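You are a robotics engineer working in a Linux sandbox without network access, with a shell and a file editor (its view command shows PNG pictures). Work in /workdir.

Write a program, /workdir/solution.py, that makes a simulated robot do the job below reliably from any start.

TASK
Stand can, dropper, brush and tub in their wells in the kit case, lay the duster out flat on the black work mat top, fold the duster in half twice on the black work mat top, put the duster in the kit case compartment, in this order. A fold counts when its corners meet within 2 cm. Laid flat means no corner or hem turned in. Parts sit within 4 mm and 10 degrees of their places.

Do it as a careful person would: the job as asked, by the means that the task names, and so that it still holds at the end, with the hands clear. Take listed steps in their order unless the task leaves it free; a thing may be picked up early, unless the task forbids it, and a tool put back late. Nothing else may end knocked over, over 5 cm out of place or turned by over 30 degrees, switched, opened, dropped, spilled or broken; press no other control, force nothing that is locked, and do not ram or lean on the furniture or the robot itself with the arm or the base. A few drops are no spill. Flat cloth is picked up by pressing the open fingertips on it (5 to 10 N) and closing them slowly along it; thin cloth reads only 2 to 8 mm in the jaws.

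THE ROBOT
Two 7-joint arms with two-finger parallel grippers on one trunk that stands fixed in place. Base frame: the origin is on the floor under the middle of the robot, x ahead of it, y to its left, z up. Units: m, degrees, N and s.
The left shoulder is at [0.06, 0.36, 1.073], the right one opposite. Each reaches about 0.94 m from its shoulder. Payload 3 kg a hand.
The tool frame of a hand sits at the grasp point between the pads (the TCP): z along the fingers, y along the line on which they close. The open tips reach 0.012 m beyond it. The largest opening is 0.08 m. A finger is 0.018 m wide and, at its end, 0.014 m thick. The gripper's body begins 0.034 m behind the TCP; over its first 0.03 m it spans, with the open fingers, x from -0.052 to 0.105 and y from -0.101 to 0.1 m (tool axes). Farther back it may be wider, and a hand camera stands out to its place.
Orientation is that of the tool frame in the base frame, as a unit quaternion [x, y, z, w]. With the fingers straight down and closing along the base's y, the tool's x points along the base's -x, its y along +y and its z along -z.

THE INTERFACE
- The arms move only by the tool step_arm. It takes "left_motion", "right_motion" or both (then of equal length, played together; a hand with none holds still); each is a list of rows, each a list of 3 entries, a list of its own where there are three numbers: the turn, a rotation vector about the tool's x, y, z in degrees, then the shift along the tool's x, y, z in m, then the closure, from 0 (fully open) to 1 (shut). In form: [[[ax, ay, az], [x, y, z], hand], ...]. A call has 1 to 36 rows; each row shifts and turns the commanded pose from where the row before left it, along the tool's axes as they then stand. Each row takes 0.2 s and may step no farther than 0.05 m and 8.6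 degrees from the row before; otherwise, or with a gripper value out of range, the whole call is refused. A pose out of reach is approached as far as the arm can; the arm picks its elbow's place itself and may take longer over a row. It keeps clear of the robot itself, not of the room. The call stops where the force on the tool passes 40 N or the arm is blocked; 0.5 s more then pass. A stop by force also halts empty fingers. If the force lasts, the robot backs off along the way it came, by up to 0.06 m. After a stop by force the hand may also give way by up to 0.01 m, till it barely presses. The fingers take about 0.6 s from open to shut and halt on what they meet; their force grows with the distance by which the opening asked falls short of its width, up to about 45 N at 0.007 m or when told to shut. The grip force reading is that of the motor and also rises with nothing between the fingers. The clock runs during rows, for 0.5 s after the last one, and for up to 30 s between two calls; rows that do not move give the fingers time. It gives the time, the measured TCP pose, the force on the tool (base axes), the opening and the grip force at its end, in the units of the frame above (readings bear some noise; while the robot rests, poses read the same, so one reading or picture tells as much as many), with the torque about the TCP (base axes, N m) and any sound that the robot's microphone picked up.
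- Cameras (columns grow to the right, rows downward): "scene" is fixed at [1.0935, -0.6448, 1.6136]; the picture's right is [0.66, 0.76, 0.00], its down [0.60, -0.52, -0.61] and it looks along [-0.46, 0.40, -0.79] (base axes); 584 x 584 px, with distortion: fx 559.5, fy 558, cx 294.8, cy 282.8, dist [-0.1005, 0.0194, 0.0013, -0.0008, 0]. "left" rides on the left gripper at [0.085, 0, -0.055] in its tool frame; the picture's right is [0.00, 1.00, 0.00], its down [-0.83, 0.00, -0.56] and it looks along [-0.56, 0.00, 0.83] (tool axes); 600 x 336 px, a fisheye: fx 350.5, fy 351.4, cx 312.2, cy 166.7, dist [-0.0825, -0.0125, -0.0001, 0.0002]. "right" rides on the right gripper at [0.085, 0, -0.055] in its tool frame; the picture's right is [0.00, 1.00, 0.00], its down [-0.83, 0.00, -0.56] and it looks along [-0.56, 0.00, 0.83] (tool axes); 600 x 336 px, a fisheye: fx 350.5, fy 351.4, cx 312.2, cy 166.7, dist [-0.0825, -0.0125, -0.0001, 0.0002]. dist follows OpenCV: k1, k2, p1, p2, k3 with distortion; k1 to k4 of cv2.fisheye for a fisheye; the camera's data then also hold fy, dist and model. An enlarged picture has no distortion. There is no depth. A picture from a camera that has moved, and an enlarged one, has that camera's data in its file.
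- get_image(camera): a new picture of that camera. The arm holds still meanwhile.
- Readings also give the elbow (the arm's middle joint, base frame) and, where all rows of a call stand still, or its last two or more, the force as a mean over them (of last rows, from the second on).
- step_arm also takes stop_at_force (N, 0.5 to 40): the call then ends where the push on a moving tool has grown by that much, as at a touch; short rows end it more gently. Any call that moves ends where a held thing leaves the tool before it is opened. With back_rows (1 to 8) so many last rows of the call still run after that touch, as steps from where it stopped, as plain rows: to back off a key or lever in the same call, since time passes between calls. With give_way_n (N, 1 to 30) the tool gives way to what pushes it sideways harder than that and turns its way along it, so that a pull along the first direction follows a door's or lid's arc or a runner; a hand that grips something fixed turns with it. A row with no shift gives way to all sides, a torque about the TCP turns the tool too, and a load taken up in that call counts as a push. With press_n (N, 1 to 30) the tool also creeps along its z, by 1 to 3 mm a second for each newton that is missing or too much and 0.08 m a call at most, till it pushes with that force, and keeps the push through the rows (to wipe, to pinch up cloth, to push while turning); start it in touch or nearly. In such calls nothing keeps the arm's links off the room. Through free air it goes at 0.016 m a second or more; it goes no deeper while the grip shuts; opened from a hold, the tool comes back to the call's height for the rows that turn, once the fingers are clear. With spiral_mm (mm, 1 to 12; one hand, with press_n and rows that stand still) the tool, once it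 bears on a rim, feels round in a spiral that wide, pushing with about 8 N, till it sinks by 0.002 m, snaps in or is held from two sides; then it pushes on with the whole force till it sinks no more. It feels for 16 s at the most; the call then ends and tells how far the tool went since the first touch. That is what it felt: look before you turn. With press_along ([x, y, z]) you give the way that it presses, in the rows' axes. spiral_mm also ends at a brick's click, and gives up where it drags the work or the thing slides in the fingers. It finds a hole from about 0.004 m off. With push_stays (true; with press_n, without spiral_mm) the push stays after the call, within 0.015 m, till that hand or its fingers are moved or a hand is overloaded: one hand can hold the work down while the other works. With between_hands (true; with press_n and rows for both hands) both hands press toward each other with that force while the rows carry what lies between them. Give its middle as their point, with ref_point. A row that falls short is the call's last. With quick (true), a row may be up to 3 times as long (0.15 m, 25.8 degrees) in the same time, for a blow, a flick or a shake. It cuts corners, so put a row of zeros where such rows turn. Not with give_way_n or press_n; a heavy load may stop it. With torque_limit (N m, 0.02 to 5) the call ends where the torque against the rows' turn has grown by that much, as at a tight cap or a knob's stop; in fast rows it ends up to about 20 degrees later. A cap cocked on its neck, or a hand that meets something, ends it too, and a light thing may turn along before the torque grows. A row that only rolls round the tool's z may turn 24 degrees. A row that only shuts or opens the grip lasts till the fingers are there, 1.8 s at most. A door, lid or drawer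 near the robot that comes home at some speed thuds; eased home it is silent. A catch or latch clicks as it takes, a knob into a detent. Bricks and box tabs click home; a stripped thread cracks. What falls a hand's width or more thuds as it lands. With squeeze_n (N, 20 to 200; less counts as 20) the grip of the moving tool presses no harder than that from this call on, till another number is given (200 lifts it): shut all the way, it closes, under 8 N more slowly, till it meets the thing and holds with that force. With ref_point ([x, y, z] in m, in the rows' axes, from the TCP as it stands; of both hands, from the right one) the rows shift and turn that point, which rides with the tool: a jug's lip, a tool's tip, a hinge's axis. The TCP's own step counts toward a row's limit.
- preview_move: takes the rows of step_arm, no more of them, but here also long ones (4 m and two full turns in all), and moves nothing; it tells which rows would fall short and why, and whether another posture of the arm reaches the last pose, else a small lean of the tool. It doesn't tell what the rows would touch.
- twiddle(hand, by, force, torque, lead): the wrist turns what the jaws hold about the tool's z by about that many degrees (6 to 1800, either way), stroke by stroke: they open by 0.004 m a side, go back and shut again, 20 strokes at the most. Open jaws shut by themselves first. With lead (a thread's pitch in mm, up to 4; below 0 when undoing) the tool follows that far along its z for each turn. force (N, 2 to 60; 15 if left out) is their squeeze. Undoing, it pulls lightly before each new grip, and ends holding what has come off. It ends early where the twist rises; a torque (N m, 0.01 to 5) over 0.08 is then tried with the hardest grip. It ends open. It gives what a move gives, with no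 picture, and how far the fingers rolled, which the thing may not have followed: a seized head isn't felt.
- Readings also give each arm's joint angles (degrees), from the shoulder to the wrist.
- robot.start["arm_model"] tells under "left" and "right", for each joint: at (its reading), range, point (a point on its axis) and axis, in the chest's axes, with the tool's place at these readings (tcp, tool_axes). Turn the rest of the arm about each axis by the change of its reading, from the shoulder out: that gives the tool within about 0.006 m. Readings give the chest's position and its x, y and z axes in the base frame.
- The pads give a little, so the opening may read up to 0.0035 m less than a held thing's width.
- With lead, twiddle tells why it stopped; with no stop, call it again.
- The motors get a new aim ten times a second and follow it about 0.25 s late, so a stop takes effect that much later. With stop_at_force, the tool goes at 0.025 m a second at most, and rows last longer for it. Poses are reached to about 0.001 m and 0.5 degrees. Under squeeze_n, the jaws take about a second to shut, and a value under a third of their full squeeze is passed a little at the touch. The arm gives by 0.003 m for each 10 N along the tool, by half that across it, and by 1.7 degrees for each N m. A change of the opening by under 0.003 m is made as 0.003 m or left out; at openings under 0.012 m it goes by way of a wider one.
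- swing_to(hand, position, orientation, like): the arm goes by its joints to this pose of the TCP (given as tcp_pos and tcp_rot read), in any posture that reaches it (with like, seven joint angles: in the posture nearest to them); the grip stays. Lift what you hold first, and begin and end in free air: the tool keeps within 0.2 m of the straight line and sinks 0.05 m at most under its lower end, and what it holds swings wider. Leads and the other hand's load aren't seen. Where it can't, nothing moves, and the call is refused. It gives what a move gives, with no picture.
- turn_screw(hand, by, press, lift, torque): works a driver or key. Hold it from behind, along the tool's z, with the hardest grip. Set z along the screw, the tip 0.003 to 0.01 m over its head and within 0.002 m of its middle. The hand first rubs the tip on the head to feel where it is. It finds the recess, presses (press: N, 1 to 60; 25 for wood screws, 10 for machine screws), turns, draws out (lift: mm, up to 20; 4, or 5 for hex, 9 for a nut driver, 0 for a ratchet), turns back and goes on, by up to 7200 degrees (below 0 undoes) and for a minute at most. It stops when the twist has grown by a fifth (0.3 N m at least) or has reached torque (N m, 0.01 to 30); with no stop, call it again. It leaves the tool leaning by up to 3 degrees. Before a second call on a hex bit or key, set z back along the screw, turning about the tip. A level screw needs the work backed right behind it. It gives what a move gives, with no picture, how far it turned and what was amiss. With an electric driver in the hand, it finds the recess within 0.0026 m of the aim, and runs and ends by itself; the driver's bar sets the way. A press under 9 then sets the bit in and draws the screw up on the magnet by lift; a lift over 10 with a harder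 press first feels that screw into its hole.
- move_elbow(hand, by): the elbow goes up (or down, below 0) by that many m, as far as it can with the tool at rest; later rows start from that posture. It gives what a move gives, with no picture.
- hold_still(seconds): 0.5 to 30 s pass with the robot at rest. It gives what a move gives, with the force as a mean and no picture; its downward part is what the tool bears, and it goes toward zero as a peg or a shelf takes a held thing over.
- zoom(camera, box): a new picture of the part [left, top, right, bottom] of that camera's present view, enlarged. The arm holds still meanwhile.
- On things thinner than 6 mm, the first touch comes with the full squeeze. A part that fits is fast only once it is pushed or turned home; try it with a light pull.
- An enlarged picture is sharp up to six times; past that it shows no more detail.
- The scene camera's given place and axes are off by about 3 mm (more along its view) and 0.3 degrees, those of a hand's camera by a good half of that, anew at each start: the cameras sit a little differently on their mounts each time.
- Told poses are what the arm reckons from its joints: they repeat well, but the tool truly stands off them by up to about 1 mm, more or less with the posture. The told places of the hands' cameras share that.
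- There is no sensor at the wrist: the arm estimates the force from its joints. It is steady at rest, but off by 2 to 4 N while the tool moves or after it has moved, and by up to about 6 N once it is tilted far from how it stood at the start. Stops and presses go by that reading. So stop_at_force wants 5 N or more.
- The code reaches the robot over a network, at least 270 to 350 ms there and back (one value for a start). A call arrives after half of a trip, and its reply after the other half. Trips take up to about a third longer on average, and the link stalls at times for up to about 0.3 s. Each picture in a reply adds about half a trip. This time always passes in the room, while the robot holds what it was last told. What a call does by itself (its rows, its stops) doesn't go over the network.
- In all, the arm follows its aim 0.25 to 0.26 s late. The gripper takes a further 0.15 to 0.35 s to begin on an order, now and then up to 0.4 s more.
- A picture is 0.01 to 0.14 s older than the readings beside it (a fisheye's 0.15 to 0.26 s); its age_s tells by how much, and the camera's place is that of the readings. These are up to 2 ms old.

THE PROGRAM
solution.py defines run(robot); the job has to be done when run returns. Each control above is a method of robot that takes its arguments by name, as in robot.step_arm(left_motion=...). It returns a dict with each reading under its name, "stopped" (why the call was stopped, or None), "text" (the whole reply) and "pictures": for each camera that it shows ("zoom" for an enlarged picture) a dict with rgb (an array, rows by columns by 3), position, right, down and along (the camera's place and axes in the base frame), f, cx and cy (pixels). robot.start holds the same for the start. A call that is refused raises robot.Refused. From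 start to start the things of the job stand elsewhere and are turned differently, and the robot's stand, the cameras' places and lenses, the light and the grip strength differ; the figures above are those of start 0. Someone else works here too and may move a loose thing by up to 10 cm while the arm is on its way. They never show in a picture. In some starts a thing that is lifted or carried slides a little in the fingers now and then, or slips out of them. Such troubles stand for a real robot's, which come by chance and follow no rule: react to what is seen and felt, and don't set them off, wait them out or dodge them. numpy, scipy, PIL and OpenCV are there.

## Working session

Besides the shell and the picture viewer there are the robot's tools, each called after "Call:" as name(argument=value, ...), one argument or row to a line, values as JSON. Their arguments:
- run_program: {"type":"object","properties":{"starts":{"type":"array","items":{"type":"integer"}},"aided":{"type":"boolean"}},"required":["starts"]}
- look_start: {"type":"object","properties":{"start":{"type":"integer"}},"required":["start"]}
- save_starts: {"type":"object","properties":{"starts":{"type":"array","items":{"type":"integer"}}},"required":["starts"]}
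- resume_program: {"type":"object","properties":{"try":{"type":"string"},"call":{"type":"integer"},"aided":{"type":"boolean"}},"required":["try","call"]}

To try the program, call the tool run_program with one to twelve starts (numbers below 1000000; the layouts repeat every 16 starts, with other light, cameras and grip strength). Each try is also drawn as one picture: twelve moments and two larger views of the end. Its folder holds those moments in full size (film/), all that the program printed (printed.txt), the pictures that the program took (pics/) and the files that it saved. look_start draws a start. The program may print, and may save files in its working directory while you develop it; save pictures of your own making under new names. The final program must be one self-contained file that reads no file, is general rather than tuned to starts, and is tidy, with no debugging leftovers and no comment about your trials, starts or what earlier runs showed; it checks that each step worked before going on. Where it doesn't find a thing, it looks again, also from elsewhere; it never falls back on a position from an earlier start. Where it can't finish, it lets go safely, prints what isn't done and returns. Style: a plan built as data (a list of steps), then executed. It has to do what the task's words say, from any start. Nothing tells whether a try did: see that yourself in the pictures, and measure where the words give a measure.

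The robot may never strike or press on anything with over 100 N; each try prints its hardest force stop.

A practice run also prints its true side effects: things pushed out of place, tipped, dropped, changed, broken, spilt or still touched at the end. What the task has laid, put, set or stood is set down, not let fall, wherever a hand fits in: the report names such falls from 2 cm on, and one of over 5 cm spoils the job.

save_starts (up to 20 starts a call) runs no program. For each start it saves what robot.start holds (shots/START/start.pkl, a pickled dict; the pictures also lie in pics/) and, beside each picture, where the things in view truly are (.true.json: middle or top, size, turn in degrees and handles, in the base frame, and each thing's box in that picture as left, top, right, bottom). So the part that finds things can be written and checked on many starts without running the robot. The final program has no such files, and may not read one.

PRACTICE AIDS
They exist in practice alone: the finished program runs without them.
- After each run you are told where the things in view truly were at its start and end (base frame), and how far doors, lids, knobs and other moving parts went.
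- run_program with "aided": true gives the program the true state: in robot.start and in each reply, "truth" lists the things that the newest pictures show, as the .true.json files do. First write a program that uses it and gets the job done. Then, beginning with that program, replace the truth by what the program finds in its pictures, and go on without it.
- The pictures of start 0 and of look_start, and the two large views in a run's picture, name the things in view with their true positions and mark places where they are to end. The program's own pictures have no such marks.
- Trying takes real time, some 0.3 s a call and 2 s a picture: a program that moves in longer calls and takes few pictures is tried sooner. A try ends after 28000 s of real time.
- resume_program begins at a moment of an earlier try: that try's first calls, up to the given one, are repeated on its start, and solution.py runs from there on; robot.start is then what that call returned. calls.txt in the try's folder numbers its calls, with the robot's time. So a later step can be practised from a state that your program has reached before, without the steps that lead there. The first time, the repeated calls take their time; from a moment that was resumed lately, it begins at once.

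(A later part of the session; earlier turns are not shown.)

View /tmp/m.png

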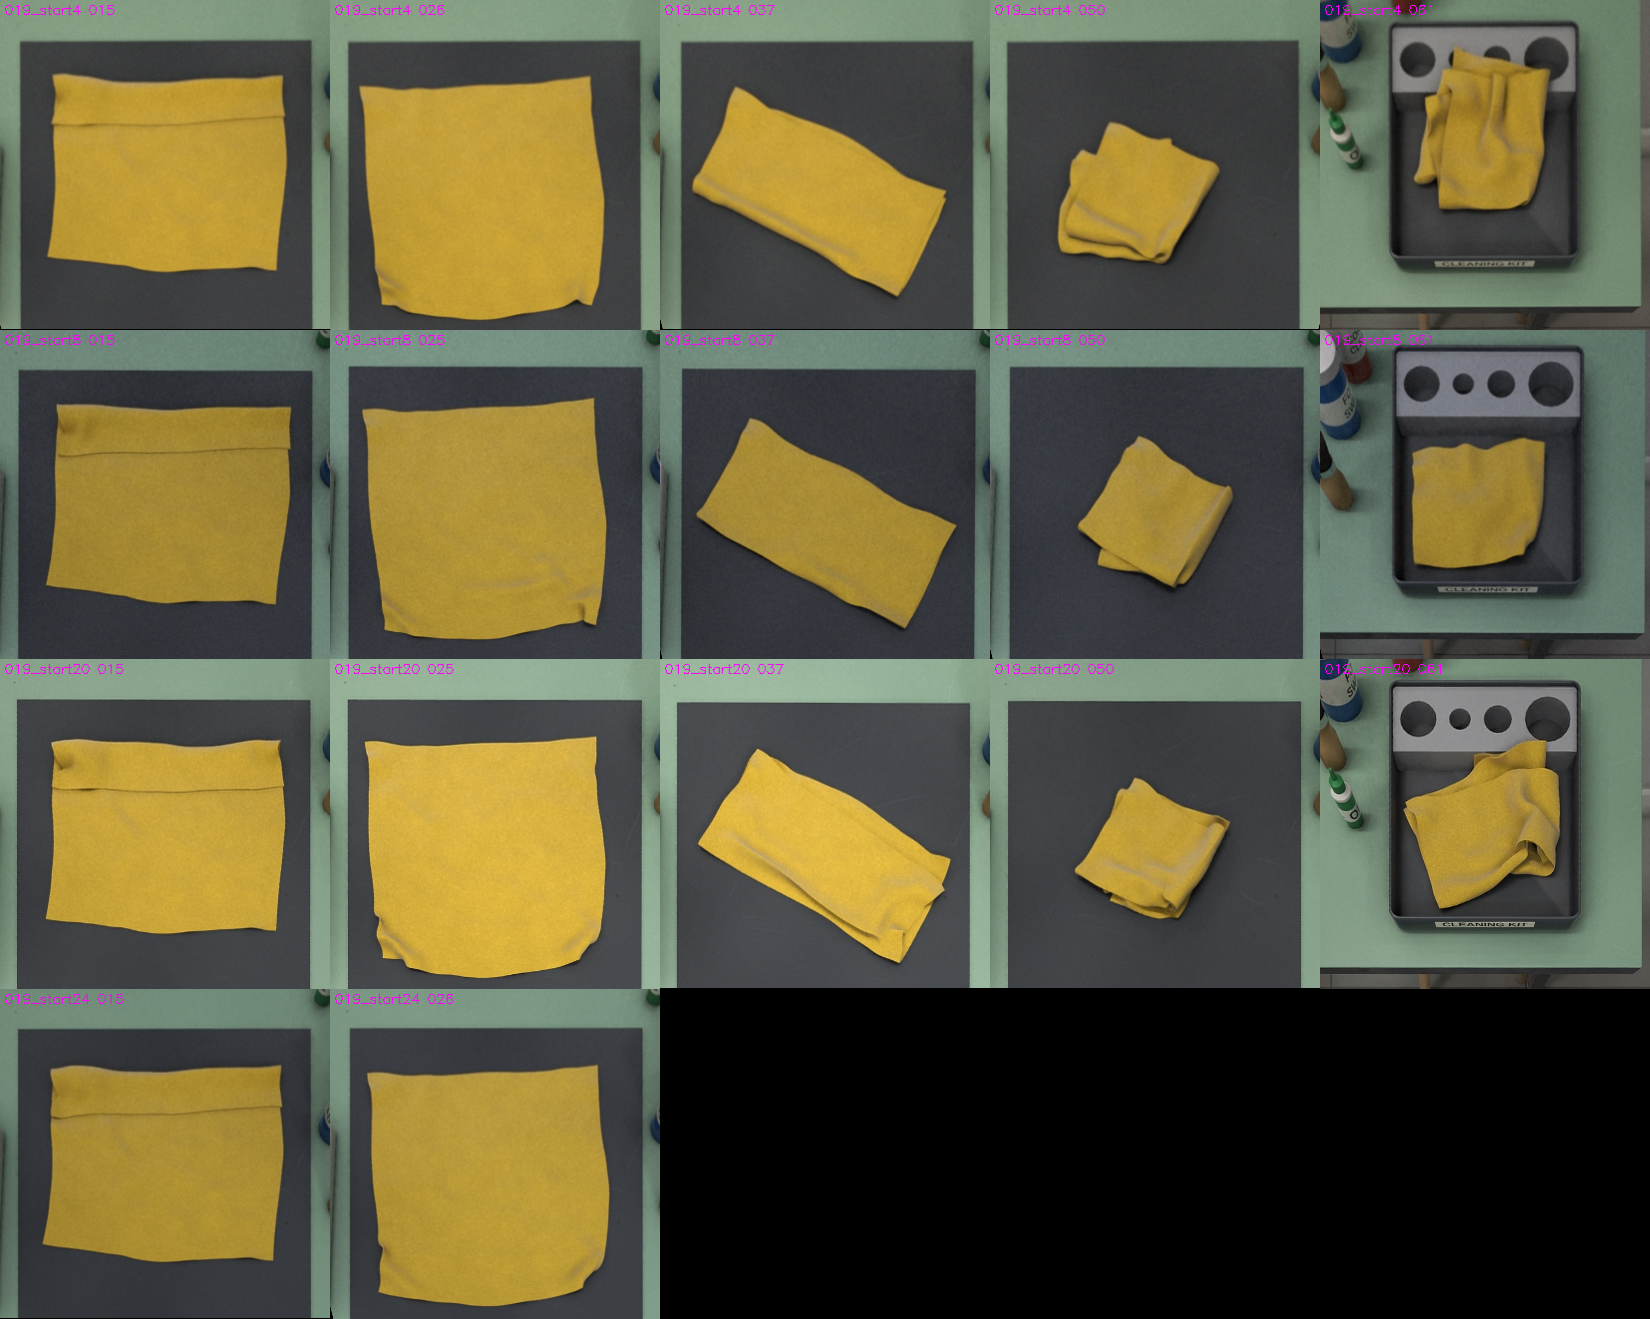

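```bash
cd /workdir; for r in 010_start2 010_start3 010_start5 010_start7 010_start8 010_start11 012_start5 012_start8 012_start13 012_start11; do echo $r $(grep "fit_wells" runs/$r/log.txt | awk '{print $NF}' | tr '\n' ' ') spirals $(grep -c spiral_mm runs/$r/log.txt); done; sed -n '/===== dropper/,/===== tub/p' runs/012_start13/log.txt | grep -v "find_part\|get_image\|zoom\|preview" | cut -c1-220 | head -60; tail -5 runs/019_start24/log.txt | cut -c1-300; grep -h extra runs/019_start24/log.txt
```

```text
010_start2 0.97 0.48 0.49 0.88 0.63 spirals 0
010_start3 1.0 0.12 0.51 0.89 0.91 0.6 spirals 0
010_start5 0.99 0.88 0.49 0.87 0.88 0.87 0.87 spirals 0
010_start7 1.0 0.43 0.48 0.87 0.62 spirals 0
010_start8 1.0 0.93 0.58 0.89 0.65 0.63 0.65 0.62 spirals 0
010_start11 0.93 0.81 0.85 0.83 0.83 spirals 0
012_start5 1.0 0.9 0.51 0.91 0.65 spirals 0
012_start8 1.0 0.94 0.61 0.88 0.6 spirals 0
012_start13 0.99 0.92 0.48 0.51 0.1 0.12 0.12 spirals 5
012_start11 0.94 spirals 0
===== dropper
#29 t=49.2 real=75 r9   | r [0.5869, -0.3849, 0.8763] F[-0.5, 1.1, 0.1] w0.0324 g0.0
    fit_part dropper [ 0.6144 -0.3777  0.7391] [-0.3 -0.2] 0.97 err [ 0.2  0.2 -0.9] tilt 0
    fit_part dropper [ 0.6152 -0.3774  0.7383] [-0.4 -0.3] 0.96 err [ 0.9  0.4 -1.7] tilt 0
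#32 t=51.5 real=80 r2   | r [0.5946, -0.3811, 0.8583] F[-1.0, 1.1, -0.3] w0.0324 g0.0
#33 t=54.9 real=84 r13,stop_at_force=7   | r [0.6151, -0.3771, 0.8011] F[-0.3, 1.1, 0.4] w0.0324 g0.1
#34 t=56.4 real=86 r1   | r [0.6146, -0.3778, 0.801] F[-1.1, 0.3, 0.6] w0.0194 g23.1
    fit_part dropper [ 0.6138 -0.3785  0.739 ] [-0.6  0.1] 0.95 err [ 0.3 -0.4 -1. ] tilt 1
    fit_part dropper [ 0.6183 -0.3774  0.7354] [-2.9 -0.6] 0.69 err [ 3.4  0.2 -4.7] tilt 1
    fit_part dropper [ 0.6162 -0.378   0.7263] [-1.8  0.3] 0.76 err [  2.    0.2 -13.7] tilt 1
    fit_part dropper [ 0.614  -0.3777  0.7442] [ 0.2 -0.7] 0.75 err [ 1.1 -0.2  4.2] tilt 1
#36 t=61.4 real=94 r18   | r [0.8006, -0.4897, 0.8674] F[-1.4, 0.6, 1.3] w0.0194 g22.8
    fit_part dropper [ 0.7999 -0.4919  0.8051] [-0.5 -0.8] 0.94 err [-0.5 -1.4  0.1] tilt 0
    fit_part dropper [ 0.7999 -0.4916  0.8048] [-0.6 -0.5] 0.94 err [-0.4 -1.  -0.2] tilt 0
    fit_part dropper [ 0.8004 -0.4906  0.7934] [-1.1 -2.4] 0.74 err [ -0.4  -1.1 -11.6] tilt 0
    fit_part dropper [ 0.7996 -0.4852  0.8105] [ 0.7 -5.4] 0.71 err [0.1 2.3 5.4] tilt 0
hold [[0.0214, 0.0004, 0.0589], [-0.3437, -0.0062, -0.9391]] mis [[0.0012, -0.0007, -0.0012], [0.0023, 0.0072, -0.0009]] slid [[0.0009, 0.0006, 0.0], [0.0115, 0.0074, -0.0041]]
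    fit_wells [ 0.7987 -0.5178] -0.53 0.48
#38 t=63.2 real=98 r2   | r [0.7986, -0.4913, 0.8381] F[-1.0, 0.7, 1.5] w0.0194 g23.3
#39 t=64.9 real=101 r10,stop_at_force=7 STOP row 5 (right hand): touch  | r [0.7991, -0.4918, 0.8308] F[0.7, 0.6, -0.1] w0.0194 g22.9
#40 t=82.3 real=131 r3,press_n=8,spiral_mm=5,press_along=[0.33734322753974144, 0.0030046700414192717, 0.9413769270547332]   | r [0.801, -0.4867, 0.8266] F[-4.0, 0.5, 9.2] w0.0198 g23.5
    extra {'the right tool went since the first touch': [0.0017, 0.0049, -0.0039]}
#41 t=83.5 real=134 r2   | r [0.7991, -0.4912, 0.8624] F[-1.3, 0.1, -1.8] w0.0198 g22.8
    fit_part dropper [ 0.7967 -0.4927  0.8035] [ 2.5 -1.1] 0.65 err [-0.7 -0.4 -2.6] tilt 6
    fit_part dropper [ 0.7982 -0.4869  0.7947] [ 0.1 -7.1] 0.59 err [ -0.7   1.6 -11.6] tilt 6
    fit_part dropper [ 0.7984 -0.4947  0.7916] [-0.7  0.5] 0.56 err [ -1.1  -1.4 -14.4] tilt 6
    fit_part dropper [ 0.7961 -0.4965  0.8064] [3.4 2.3] 0.96 err [-0.7 -2.   0.3] tilt 6
hold [[0.0214, 0.0004, 0.0589], [-0.3437, -0.0062, -0.9391]] mis [[0.0012, -0.0007, -0.0012], [0.0023, 0.0072, -0.0009]] slid [[0.0018, 0.0029, -0.007], [-0.0463, -0.0628, 0.0202]]
    fit_wells [ 0.8027 -0.5203] -0.69 0.51
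#43 t=85.3 real=138 r2   | r [0.8035, -0.4929, 0.8339] F[-1.9, 1.1, -0.5] w0.0198 g23.2
#44 t=86.9 real=140 r10,stop_at_force=7 STOP row 4 (right hand): touch  | r [0.8033, -0.4928, 0.8265] F[0.0, -0.6, 1.2] w0.0198 g22.6
#45 t=97.8 real=161 r3,press_n=8,spiral_mm=5,press_along=[0.38685692745032796, 0.07784413774208807, 0.9188481963321703] STOP row 3 (right hand): it sank and bears again, or is held from two sides; the commanded pose is n
    extra {'the right tool went since the first touch': [-0.0024, -0.0055, -0.0181]}
#46 t=99.0 real=163 r1   | r [0.8008, -0.4976, 0.8083] F[-1.5, 0.4, -0.2] w0.0295 g0.0
#47 t=101.0 real=165 r6   | r [0.7907, -0.5271, 0.8794] F[-1.2, 0.5, -0.7] w0.0295 g0.0
    fit_part dropper [ 0.8053 -0.4919  0.7443] [-1.7 -1.3] 0.55 err [ 2.2 10.2  0.3] tilt 0
===== brush
#50 t=106.5 real=173 r14   | r [0.6731, -0.359, 0.8737] F[-0.8, -0.6, 0.4] w0.0457 g0.0
    fit_part brush [ 0.6729 -0.3548  0.7396] [-0.4 -0.1] 0.83 err [-0.3  0.1 -0.4] tilt 0
    fit_part brush [ 0.6734 -0.3547  0.7392] [-0.7 -0.1] 0.89 err [-0.2  0.2 -0.8] tilt 0
#53 t=108.6 real=179 r1   | r [0.6724, -0.3542, 0.8604] F[-0.8, -0.2, 1.7] w0.0457 g0.0
#54 t=111.2 real=182 r9,stop_at_force=7   | r [0.6723, -0.3553, 0.8174] F[-0.8, 0.4, 2.2] w0.0457 g0.1
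#55 t=112.7 real=183 r1   | r [0.673, -0.3551, 0.8181] F[-2.7, 0.5, 2.2] w0.0266 g23.2
    fit_part brush [ 0.6741 -0.3544  0.7393] [-0.7 -0.7] 0.85 err [-0.4  0.  -1.7] tilt 1
    fit_part brush [ 0.6744 -0.3543  0.7387] [-0.5 -0.7] 0.89 err [ 0.   0.1 -2.3] tilt 1
    fit_part brush [ 0.6734 -0.3545  0.7308] [-0.  -0.4] 0.81 err [ -0.6   0.2 -10.2] tilt 1
    fit_part brush [ 0.6739 -0.3544  0.7398] [-0.9 -0.7] 0.85 err [-0.8  0.  -1.2] tilt 1
#57 t=117.0 real=190 r14   | r [0.8023, -0.5348, 0.8834] F[-2.3, 0.7, 1.0] w0.0266 g23.6
    fit_part brush [ 0.8019 -0.5345  0.8039] [ 0.2 -0.5] 0.86 err [-0.9 -0.9 -1.1] tilt 1
    fit_part brush [ 0.8023 -0.5341  0.8027] [ 0.7 -0.3] 0.85 err [-0.1 -0.4 -2.3] tilt 1
    fit_part brush [ 0.8011 -0.5349  0.7953] [ 1.1 -0.1] 0.77 err [-1.  -0.9 -9.7] tilt 1
    fit_part brush [ 0.8017 -0.5346  0.8044] [ 0.1 -0.6] 0.88 err [-1.2 -1.1 -0.6] tilt 1
hold [[0.0001, 0.0002, 0.0789], [0.0051, -0.0025, -1.0]] mis [[-0.001, 0.0005, 0.0005], [-0.0027, -0.01, 0.0001]] slid [[0.0008, 0.0001, -0.0004], [0.0089, -0.0012, 0.0001]]
    fit_wells [ 0.8062 -0.5248] -4.23 0.1
#59 t=118.8 real=193 r2   | r [0.8023, -0.5348, 0.8547] F[-1.1, -1.1, 1.1] w0.0266 g23.3
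#60 t=120.3 real=196 r10,stop_at_force=7 STOP row 3 (right hand): touch  | r [0.8025, -0.5347, 0.8486] F[-1.3, 1.0, 1.4] w0.0266 g22.8
#61 t=137.7 real=222 r3,press_n=8,spiral_mm=5,press_along=[-0.004276453304059194, -0.0058066155012553074, 0.9999739972437078]   | r [0.801, -0.5395, 0.845] F[4.0, -3.0, 4.8] w0.0256 g22.8
    extra {'the right tool went since the first touch': [-0.002, -0.0048, -0.0032]}
#62 t=138.8 real=225 r1   | r [0.8014, -0.5339, 0.8788] F[-1.1, -0.2, -0.5] w0.0256 g23.4
    fit_part brush [ 0.8029 -0.5329  0.8013] [0.6 0. ] 0.75 err [-0.6 -0.9 -2.7] tilt 3
                                   ~~~~~~~~~~~^^^^^^^^^^^^^^^^^^^^^^^^^^^^^^^^^^^^^^^^^^^^^^^^^^^^^^^^^^^^^^^^^^
  File "solution.py", line 501, in move
    raise Trouble(stopped)
<run_path>.Trouble: the left arm fell short

    extra {'right hand out of reach, approached as far as the arm can': 'row 11 (row 11: the arm would meet the other arm; short by 0.004 m and 0.0 degrees)'}
```

```bash
cd /workdir; ls; ls dev src runs; wc -l src/* dev/*.py
```

```text
dev
pics
runs
shots
solution.py
src
start0
dev:
base.py
build.sh
devtools.py
lib.py
mock.py
mont.py
show.sh
t_col.py
t_find.py
t_hand.py
t_plan.py
t_prof.py
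t_rings.py
t_wells.py
tops.py
util.py
x_c1.py
x_c2.py
x_c3.py
x_c4.py
x_c5.py
x_c6.py
x_m1.py
x_m2.py
x_parts.py
xlib.py

runs:
002_start0
003_start2
004_start13
005_start13
006_start4
006_start8
007_start0
007_start1
007_start10
007_start12
007_start14
007_start6
007_start7
007_start9
008_start1
008_start12
008_start14
008_start3
008_start6
008_start9
009_start14
010_start11
010_start2
010_start3
010_start5
010_start7
010_start8
011_start20
011_start24
011_start4
011_start8
012_start11
012_start13
012_start5
012_start8
014_start20
014_start24
014_start4
014_start8
015_start20
015_start24
015_start4
015_start8
016_start20
016_start24
016_start4
016_start8
017_start8
018_start8
019_start20
019_start24
019_start4
019_start8

src:
00_head.py
10_view.py
20_find.py
30_arms.py
40_parts.py
   69 src/00_head.py
   66 src/10_view.py
  238 src/20_find.py
  201 src/30_arms.py
  236 src/40_parts.py
  127 dev/base.py
   53 dev/devtools.py
    8 dev/lib.py
   28 dev/mock.py
   13 dev/mont.py
   41 dev/t_col.py
   25 dev/t_find.py
   16 dev/t_hand.py
   15 dev/t_plan.py
   19 dev/t_prof.py
   35 dev/t_rings.py
   37 dev/t_wells.py
   12 dev/tops.py
   32 dev/util.py
   69 dev/x_c1.py
   26 dev/x_c2.py
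   76 dev/x_c3.py
   73 dev/x_c4.py
   42 dev/x_c5.py
   80 dev/x_c6.py
   26 dev/x_m1.py
   11 dev/x_m2.py
   10 dev/x_parts.py
  134 dev/xlib.py
 1818 total
```

```bash
cd /workdir; cat src/00_head.py src/10_view.py src/20_find.py
```

```text
"""Pack the cleaning kit: stand four parts in their wells, spread the duster, fold it twice and stow it."""
from dataclasses import dataclass, replace

import cv2
import numpy as np
from scipy import ndimage
from scipy.optimize import least_squares
from scipy.spatial.transform import Rotation

UP = np.array([0.0, 0.0, 1.0])

# ---------------------------------------------------------------- what the things are like (m)

TABLE_Z = 0.740
MAT_Z = 0.742
MAT_SIDE = 0.34
BENCH = ((0.45, -0.85), (1.15, 0.45))       # the stretch of table within the arms' range

# The case's frame: origin in the middle of the row of wells, x away from the compartment.
CASE_FLOOR_Z, CASE_BLOCK_Z, CASE_RIM_Z = 0.744, 0.7695, 0.774
CASE_OUTLINE = ((-0.217, -0.103), (0.039, 0.103))
CASE_BLOCK = ((-0.035, -0.099), (0.035, 0.099))
CASE_COMPARTMENT = ((-0.212, -0.099), (-0.036, 0.099))


@dataclass(frozen=True)
class Part:
    """A round part. Heights count from its foot."""
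    name: str
    rings: tuple        # (height, radius) at each corner of its outline and each change of colour
    bands: tuple        # (from, to, colour)
    grip_height: float
    grip_width: float
    well_y: float
    well_radius: float

    @property
    def height(self):
        return self.rings[-1][0]

    @property
    def radius(self):
        return max(r for _, r in self.rings)

    def radius_at(self, height):
        return np.interp(height, *zip(*self.rings))


CAN = Part(
    "can", rings=((.002, .0179), (.0243, .0178), (.0588, .0178), (.0833, .0182), (.106, .0183), (.108, .0171)),
    bands=((.005, .021, "red"), (.027, .056, "label"), (.062, .104, "red")),
    grip_height=0.094, grip_width=0.037, well_y=0.0715, well_radius=0.0194)
DROPPER = Part(
    "dropper", rings=((.002, .0101), (.0129, .0100), (.031, .0101), (.043, .0102), (.046, .0102), (.0505, .0069),
                      (.0593, .007), (.0626, .0029), (.074, .0015)),
    bands=((.004, .011, "leaf"), (.015, .029, "label"), (.033, .041, "leaf"), (.045, .048, "label"),
           (.053, .061, "leaf")),
    grip_height=0.063, grip_width=0.015, well_y=0.0265, well_radius=0.0114)
BRUSH = Part(
    "brush", rings=((0, .014), (.031, .0139), (.048, .0116), (.057, .0118), (.083, .0145), (.090, .010)),
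    bands=((.004, .044, "wood"), (.061, .088, "black")),
    grip_height=0.079, grip_width=0.028, well_y=-0.0145, well_radius=0.0149)
TUB = Part(
    "tub", rings=((0, .0227), (.018, .0226), (.0458, .0227), (.065, .0235), (.0766, .0236)),
    bands=((.003, .015, "blue"), (.021, .043, "label"), (.049, .062, "blue"), (.067, .075, "label")),
    grip_height=0.066, grip_width=0.047, well_y=-0.0685, well_radius=0.0244)
PARTS = (CAN, DROPPER, BRUSH, TUB)


# ---------------------------------------------------------------- pictures

class View:
    """A picture with its camera. `mount` corrects the camera's seat: a turn, then a shift, in its own axes."""

    def __init__(self, picture, mount=None):
        self.picture = picture
        self.rgb = picture["rgb"].astype(np.float32)
        self.focal = np.array([picture["f"], picture.get("fy", picture["f"])], float)
        self.middle = np.array([picture["cx"], picture["cy"]], float)
        self.dist = picture.get("dist")
        self.fisheye = picture.get("model") == "fisheye"
        self.seat(mount)

    def seat(self, mount):
        told = np.array([self.picture[k] for k in ("right", "down", "along")], float).T
        self.axes, self.origin = told, np.array(self.picture["position"], float)
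        if mount is not None:
            self.axes = told @ Rotation.from_rotvec(mount[:3]).as_matrix()
            self.origin = self.origin + told @ mount[3:]

    def project(self, points):
        """Pixels of points (..., 3); far outside the picture for what the lens cannot see."""
        local = (np.asarray(points, float) - self.origin) @ self.axes
        flat = local[..., :2] / np.maximum(local[..., 2:], 1e-6)
        r2 = (flat ** 2).sum(-1, keepdims=True)
        k = self.dist
        if k is not None and self.fisheye:
            r = np.sqrt(r2) + 1e-12
            t = np.arctan(r)
            flat = flat * t * np.polyval([k[3], k[2], k[1], k[0], 1], t * t) / r
        elif k is not None:
            tangential = np.array([k[3], k[2]])
            flat = flat * (np.polyval([k[4], k[1], k[0], 1], r2) + 2 * (flat @ tangential)[..., None]) + r2 * tangential
        return np.where(r2 < (6.0 if self.fisheye else 2.0), self.middle + self.focal * flat, -1e4)

    def shows(self, points, border=1):
        pixels = self.project(points)
        return ((pixels >= border) & (pixels <= np.array(self.rgb.shape[1::-1]) - 1 - border)).all(-1)

    def sample(self, points, image=None):
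        """The picture (or a map of its size) at points; zero outside."""
        image = self.rgb if image is None else image
        pixels = self.project(points).astype(np.float32)
        listed = pixels.reshape(-1, 2)
        padded = np.resize(listed, (-(-len(listed) // 512), 512, 2))
        values = cv2.remap(image, padded, None, cv2.INTER_LINEAR)
        return values.reshape(-1, *image.shape[2:])[:len(listed)].reshape(pixels.shape[:-1] + image.shape[2:])


def grid(low, high, step, z):
    """Points of a level plane; the first index runs along x, the second along y."""
    x, y = np.meshgrid(*(np.arange(a, b, step) for a, b in zip(low, high)), indexing="ij")
    return np.stack([x, y, np.full_like(x, z)], -1)


def heading(degrees):
    return np.array([np.cos(np.radians(degrees)), np.sin(np.radians(degrees)), 0.0])


def unit(v):
    return v / max(np.linalg.norm(v), 1e-12)


def ramp(x, low, high):
    return np.clip((x - low) / (high - low), 0.0, 1.0)


# Each colour is a box in (log red/green, log blue/green, log brightness).
COLOURS = {
    "red": ((0.42, 9), (-0.45, 9), (0, 9)),
    "blue": ((-9, -0.22), (0.16, 9), (0, 9)),
    "leaf": ((-9, -0.36), (-9, -0.15), (0, 9)),
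    "wood": ((0.03, 0.38), (-0.62, -0.20), (3.5, 9)),
    "black": ((-0.12, 0.22), (-0.22, 0.04), (0, 4.1)),
    "label": ((-0.16, 0.14), (-0.18, 0.16), (4.1, 9)),
    "table": ((-0.34, -0.10), (-0.27, -0.02), (4.2, 9)),
    "mat": ((-0.15, 0.07), (-0.03, 0.20), (3.5, 4.65)),
    "yellow": ((0.0, 0.46), (-9, -0.30), (3.0, 9)),
}


def colour_map(view, colour):
    """How well each pixel fits a colour, from 0 to 1."""
    logs = np.log(cv2.GaussianBlur(view.rgb, (0, 0), 0.7) + 8)
    features = (logs[..., 0] - logs[..., 1], logs[..., 2] - logs[..., 1], logs.mean(-1))
    fit = np.ones(logs.shape[:2], np.float32)
    for value, (low, high), soft in zip(features, COLOURS[colour], (0.05, 0.05, 0.15)):
        fit *= ramp(value, low - soft, low + soft) * (1 - ramp(value, high - soft, high + soft))
    return fit


# ---------------------------------------------------------------- the case and the mat

@dataclass
class Frame:
    """A level frame on the table."""
    origin: np.ndarray
    yaw: float

    def to_base(self, x, y, z):
        x, y = np.asarray(x)[..., None], np.asarray(y)[..., None]
        return np.r_[self.origin, z] + x * heading(self.yaw) + y * heading(self.yaw + 90)

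    def from_base(self, points):
        offset = np.asarray(points)[..., :2] - self.origin
        return np.stack([offset @ heading(self.yaw)[:2], offset @ heading(self.yaw + 90)[:2]], -1)


def within(xy, box, margin=0.0):
    return ((xy >= np.add(box[0], margin)) & (xy <= np.subtract(box[1], margin))).all(-1)


def match_pattern(view, image, z, pattern, radius, yaws, step):
    """The frame at which a level pattern (values and mask over its own x, y) fits an image best, and the fit."""
    plane = grid(np.subtract(BENCH[0], 0.1), np.add(BENCH[1], 0.1), step, z)
    flat = view.sample(plane, image)
    cells = grid((-radius, -radius), (radius + step / 2, radius + step / 2), step, z)
    middle = len(cells) // 2
    best = (None, -1.0)
    for yaw in yaws:
        values, mask = pattern(Frame(np.zeros(2), yaw).from_base(cells))
        mask = (mask / mask.sum()).astype(np.float32)
        values = values - (values * mask).sum()
        values = (values / np.sqrt((values ** 2 * mask).sum()) * mask).astype(np.float32)
        product, mean, square = (cv2.matchTemplate(a, b, cv2.TM_CCORR)
                                 for a, b in ((flat, values), (flat, mask), (flat ** 2, mask)))
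        fit = product / np.sqrt(np.maximum(square - mean ** 2, 0) + 0.003)
        i, j = np.unravel_index(fit.argmax(), fit.shape)
        if fit[i, j] > best[1]:
            best = (Frame(plane[i + middle, j + middle, :2], float(yaw)), float(fit[i, j]))
    return best


def find_case(view):
    """The case, roughly, by its pale block with the four dark wells."""
    def pattern(xy):
        values = within(xy, CASE_BLOCK).astype(float)
        for part in PARTS:
            values[np.hypot(xy[..., 0], xy[..., 1] - part.well_y) < part.well_radius] = 0
        return values, within(xy, ((-0.075, -0.103), CASE_OUTLINE[1]))

    brightness = np.log(view.rgb.mean(-1) + 8)
    case, fit = match_pattern(view, brightness, CASE_BLOCK_Z, pattern, 0.132, range(-180, 180, 6), 0.003)
    return case if fit > 0.45 else None


def find_mat(view):
    """The mat, roughly: a dark square on the green table."""
    def pattern(xy):
        size = np.abs(xy).max(-1)
        return (size < MAT_SIDE / 2).astype(float), (size < MAT_SIDE / 2 + 0.02) & (size > MAT_SIDE / 2 - 0.04)

    darkness = colour_map(view, "mat") - colour_map(view, "table")
    mat, fit = match_pattern(view, darkness, MAT_Z, pattern, 0.272, range(-45, 45, 3), 0.004)
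    return mat if fit > 0.5 else None


def edge_offsets(view, points, normals, span, rising=False):
    """How far along each normal the clearest edge lies, and its strength (zero where none is seen)."""
    offsets = np.linspace(-span, span, 61)
    lines = points[:, None] + normals[:, None] * offsets[:, None]
    slope = ndimage.gaussian_filter1d(np.sqrt(view.sample(lines)), 0.0004 / (span / 30), axis=1, order=1,
                                      mode="nearest") / (span / 30) * 0.001
    strength = slope.sum(-1) / np.sqrt(3) if rising else np.linalg.norm(slope, axis=-1)
    peak = (strength * (1 - 0.5 * (offsets / span) ** 2)).argmax(1)
    seen = view.shows(lines).all(1) & (peak > 1) & (peak < len(offsets) - 2)
    return offsets[peak], np.where(seen, strength[np.arange(len(points)), peak], 0.0)


def fit_wells(views, case, wells=PARTS, mount=None):
    """Fit the case to the wells' rims; without a known mount, fit the camera's seat as well."""
    around = np.array([heading(a) for a in range(0, 360, 6)])
    start = np.r_[case.origin, np.radians(case.yaw), CASE_BLOCK_Z, np.zeros(6) if mount is None else mount]
    spread = np.r_[0.02, 0.02, 0.1, 0.0005, np.repeat([0.003, 0.002], 3) * (1 if mount is None else 1e-3)]

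    def centres(x):
        for view in views:
            view.seat(x[4:])
        return Frame(x[:2], np.degrees(x[2])).to_base(np.zeros(len(wells)), [p.well_y for p in wells], x[3])

    def misfit(scaled):
        x = start + scaled * spread
        middles, errors = centres(x), [3 * scaled]
        for view, k, local in rays:
            ray = local @ view.axes.T
            hits = view.origin + ray * (x[3] - view.origin[2]) / ray[:, 2:]
            errors.append((np.linalg.norm(hits - middles[k], axis=1) - wells[k].well_radius) / 0.0005)
        return np.concatenate(errors)

    scaled = np.zeros(len(start))
    for span in (0.007, 0.004, 0.002):
        middles, rays = centres(start + scaled * spread), []
        for view in views:
            for k, part in enumerate(wells):
                rim = middles[k] + around * part.well_radius
                offset, strength = edge_offsets(view, rim, around, span, rising=True)
                rays.append((view, k, ((rim + around * offset[:, None] - view.origin) @ view.axes)[strength > 0.3]))
        scaled = least_squares(misfit, scaled, loss="soft_l1").x
    x = start + scaled * spread
    on_rim = (np.abs(misfit(scaled)[len(start):]) < 1).sum() / (len(around) * len(views) * len(wells))
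    return Frame(x[:2], np.degrees(x[2])), x[4:], on_rim


# ---------------------------------------------------------------- the parts

def part_scores(view, maps, part, feet, axis):
    """How well the part's colours fit the picture with its foot at each of `feet`, from 0 to 1."""
    sight = view.origin - feet - axis * part.height / 2
    sight /= np.linalg.norm(sight, axis=1, keepdims=True)
    steep = sight @ axis
    facing = sight - steep[:, None] * axis
    facing /= np.linalg.norm(facing, axis=1, keepdims=True) + 1e-9
    side = np.cross(axis, facing)

    def points(heights, radii, angles):
        h, r, a = (v.reshape(-1, 1) for v in np.broadcast_arrays(heights, radii, np.radians(angles)))
        return feet[:, None] + h * axis + r * (np.cos(a) * facing[:, None] + np.sin(a) * side[:, None])

    top = part.rings[-1][1]
    patches = [(part.bands[-1][2], points(part.height, 0.7 * top, np.arange(0, 360, 60)),
                points(part.height, top + 0.005, [120, 180, 240]), np.pi * top ** 2 * np.maximum(steep, 0))]
    for low, high, colour in part.bands:
        heights = np.linspace(low, high, 3)[:, None]
        radii = part.radius_at(heights)
        patches.append((colour, points(heights, radii, [-55, -20, 20, 55]), points(heights, radii + 0.005, [-90, 90]),
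                        2 * radii.mean() * (high - low) * np.sqrt(1 - steep ** 2)))
    logs, total = 0.0, 1e-9
    for colour, skin, beside, area in patches:
        fit = view.sample(skin, maps[colour]).mean(1)
        if colour == "label":
            fit = ramp(fit, -0.1, 0.7)
        fit = fit * (1 - (0.3 if colour == "label" else 0.9) * view.sample(beside, maps[colour]).mean(1))
        logs = logs + np.sqrt(area) * np.log(fit + 0.03)
        total = total + np.sqrt(area)
    return np.exp(logs / total)


def part_maps(view, part):
    return {colour: colour_map(view, colour) for colour in {band[2] for band in part.bands}}


def find_part(view, part, around, reach, z=TABLE_Z):
    """The foot of the part standing within `reach` of a place, or None."""
    maps = part_maps(view, part)
    feet = grid(np.subtract(around[:2], reach), np.add(around[:2], reach), 0.0015, z).reshape(-1, 3)
    for low, high, colour in part.bands:
        if colour != "label":
            nearby = cv2.dilate(maps[colour], np.ones((5, 5), np.uint8))
            facing = (view.origin - feet) * [1, 1, 0]
            facing /= np.linalg.norm(facing, axis=1, keepdims=True) + 1e-9
            middle = (low + high) / 2
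            feet = feet[view.sample(feet + UP * middle + facing * part.radius_at(middle), nearby) > 0.2]
        if not len(feet):
            return None
    feet = feet[::len(feet) // 8000 + 1]
    scores = part_scores(view, maps, part, feet, UP)
    best = (scores >= 0.93 * scores.max()) & (np.linalg.norm(feet - feet[scores.argmax()], axis=1) < 0.01)
    return feet[best].mean(0) if scores.max() > 0.5 else None


def part_outline(view, part, foot, axis, heights):
    """Points of the part's visible rings and sides between two heights, with the directions across them."""
    facing = view.origin - foot
    facing = unit(facing - facing @ axis * axis)
    side = np.cross(axis, facing)
    points, tangents = [], []
    for height, radius in part.rings:
        top_seen = height == part.height and (view.origin - foot) @ axis > height
        for a in np.radians(np.arange(-174, 180, 12) if top_seen else np.arange(-66, 67, 12)):
            points.append(foot + height * axis + radius * (np.cos(a) * facing + np.sin(a) * side))
            tangents.append(np.cos(a) * side - np.sin(a) * facing)
    distance = (view.origin - foot) @ facing
    for height in np.arange(0.003, part.height - 0.003, 0.002):
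        radius = part.radius_at(height)
        lean = radius / distance
        for sign in (-1, 1):
            points.append(foot + height * axis + radius * (lean * facing + sign * np.sqrt(1 - lean ** 2) * side))
            tangents.append(axis)
    points = np.array(points)
    normals = np.cross(tangents, points - view.origin)
    kept = np.abs((points - foot) @ axis - np.mean(heights)) <= np.ptp(heights) / 2 + 1e-6
    return points[kept], (normals / np.linalg.norm(normals, axis=1, keepdims=True))[kept]


def fit_part(view, part, foot, axis, shift, lean, heights=(0, 1), spans=(0.004, 0.002, 0.001)):
    """Refine a part's foot and axis by its edges. `shift` and `lean` tell how far they may be off."""
    first_foot, first_axis = foot, axis
    stiffness = 1 / np.r_[shift, [lean] * 3]
    for span in spans:
        points, normals = part_outline(view, part, foot, axis, heights)
        offset, strength = edge_offsets(view, points, normals, span)
        pivot = foot + axis * part.grip_height
        moved = np.r_[pivot - first_foot - first_axis * part.grip_height, np.cross(first_axis, axis)]
        rows = np.c_[normals, np.cross(points - pivot, normals)]
        change = np.zeros(6)
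        for scale in span * np.array([1, 0.5, 0.25, 0.2, 0.2]):
            weight = ramp(strength, 0.2, 1.2) / (1 + ((rows @ change - offset) / scale) ** 2) / 0.001 ** 2
            change = np.linalg.solve(rows.T * weight @ rows + np.diag(stiffness ** 2),
                                     rows.T * weight @ offset - stiffness ** 2 * moved)
        axis = Rotation.from_rotvec(change[3:]).apply(axis)
        foot = pivot + change[:3] - axis * part.grip_height
    on_edge = (np.abs(rows @ change - offset) < 0.0005) & (strength > 0.3)
    return foot, axis, on_edge.sum() / max(view.shows(points).sum(), 30)
```

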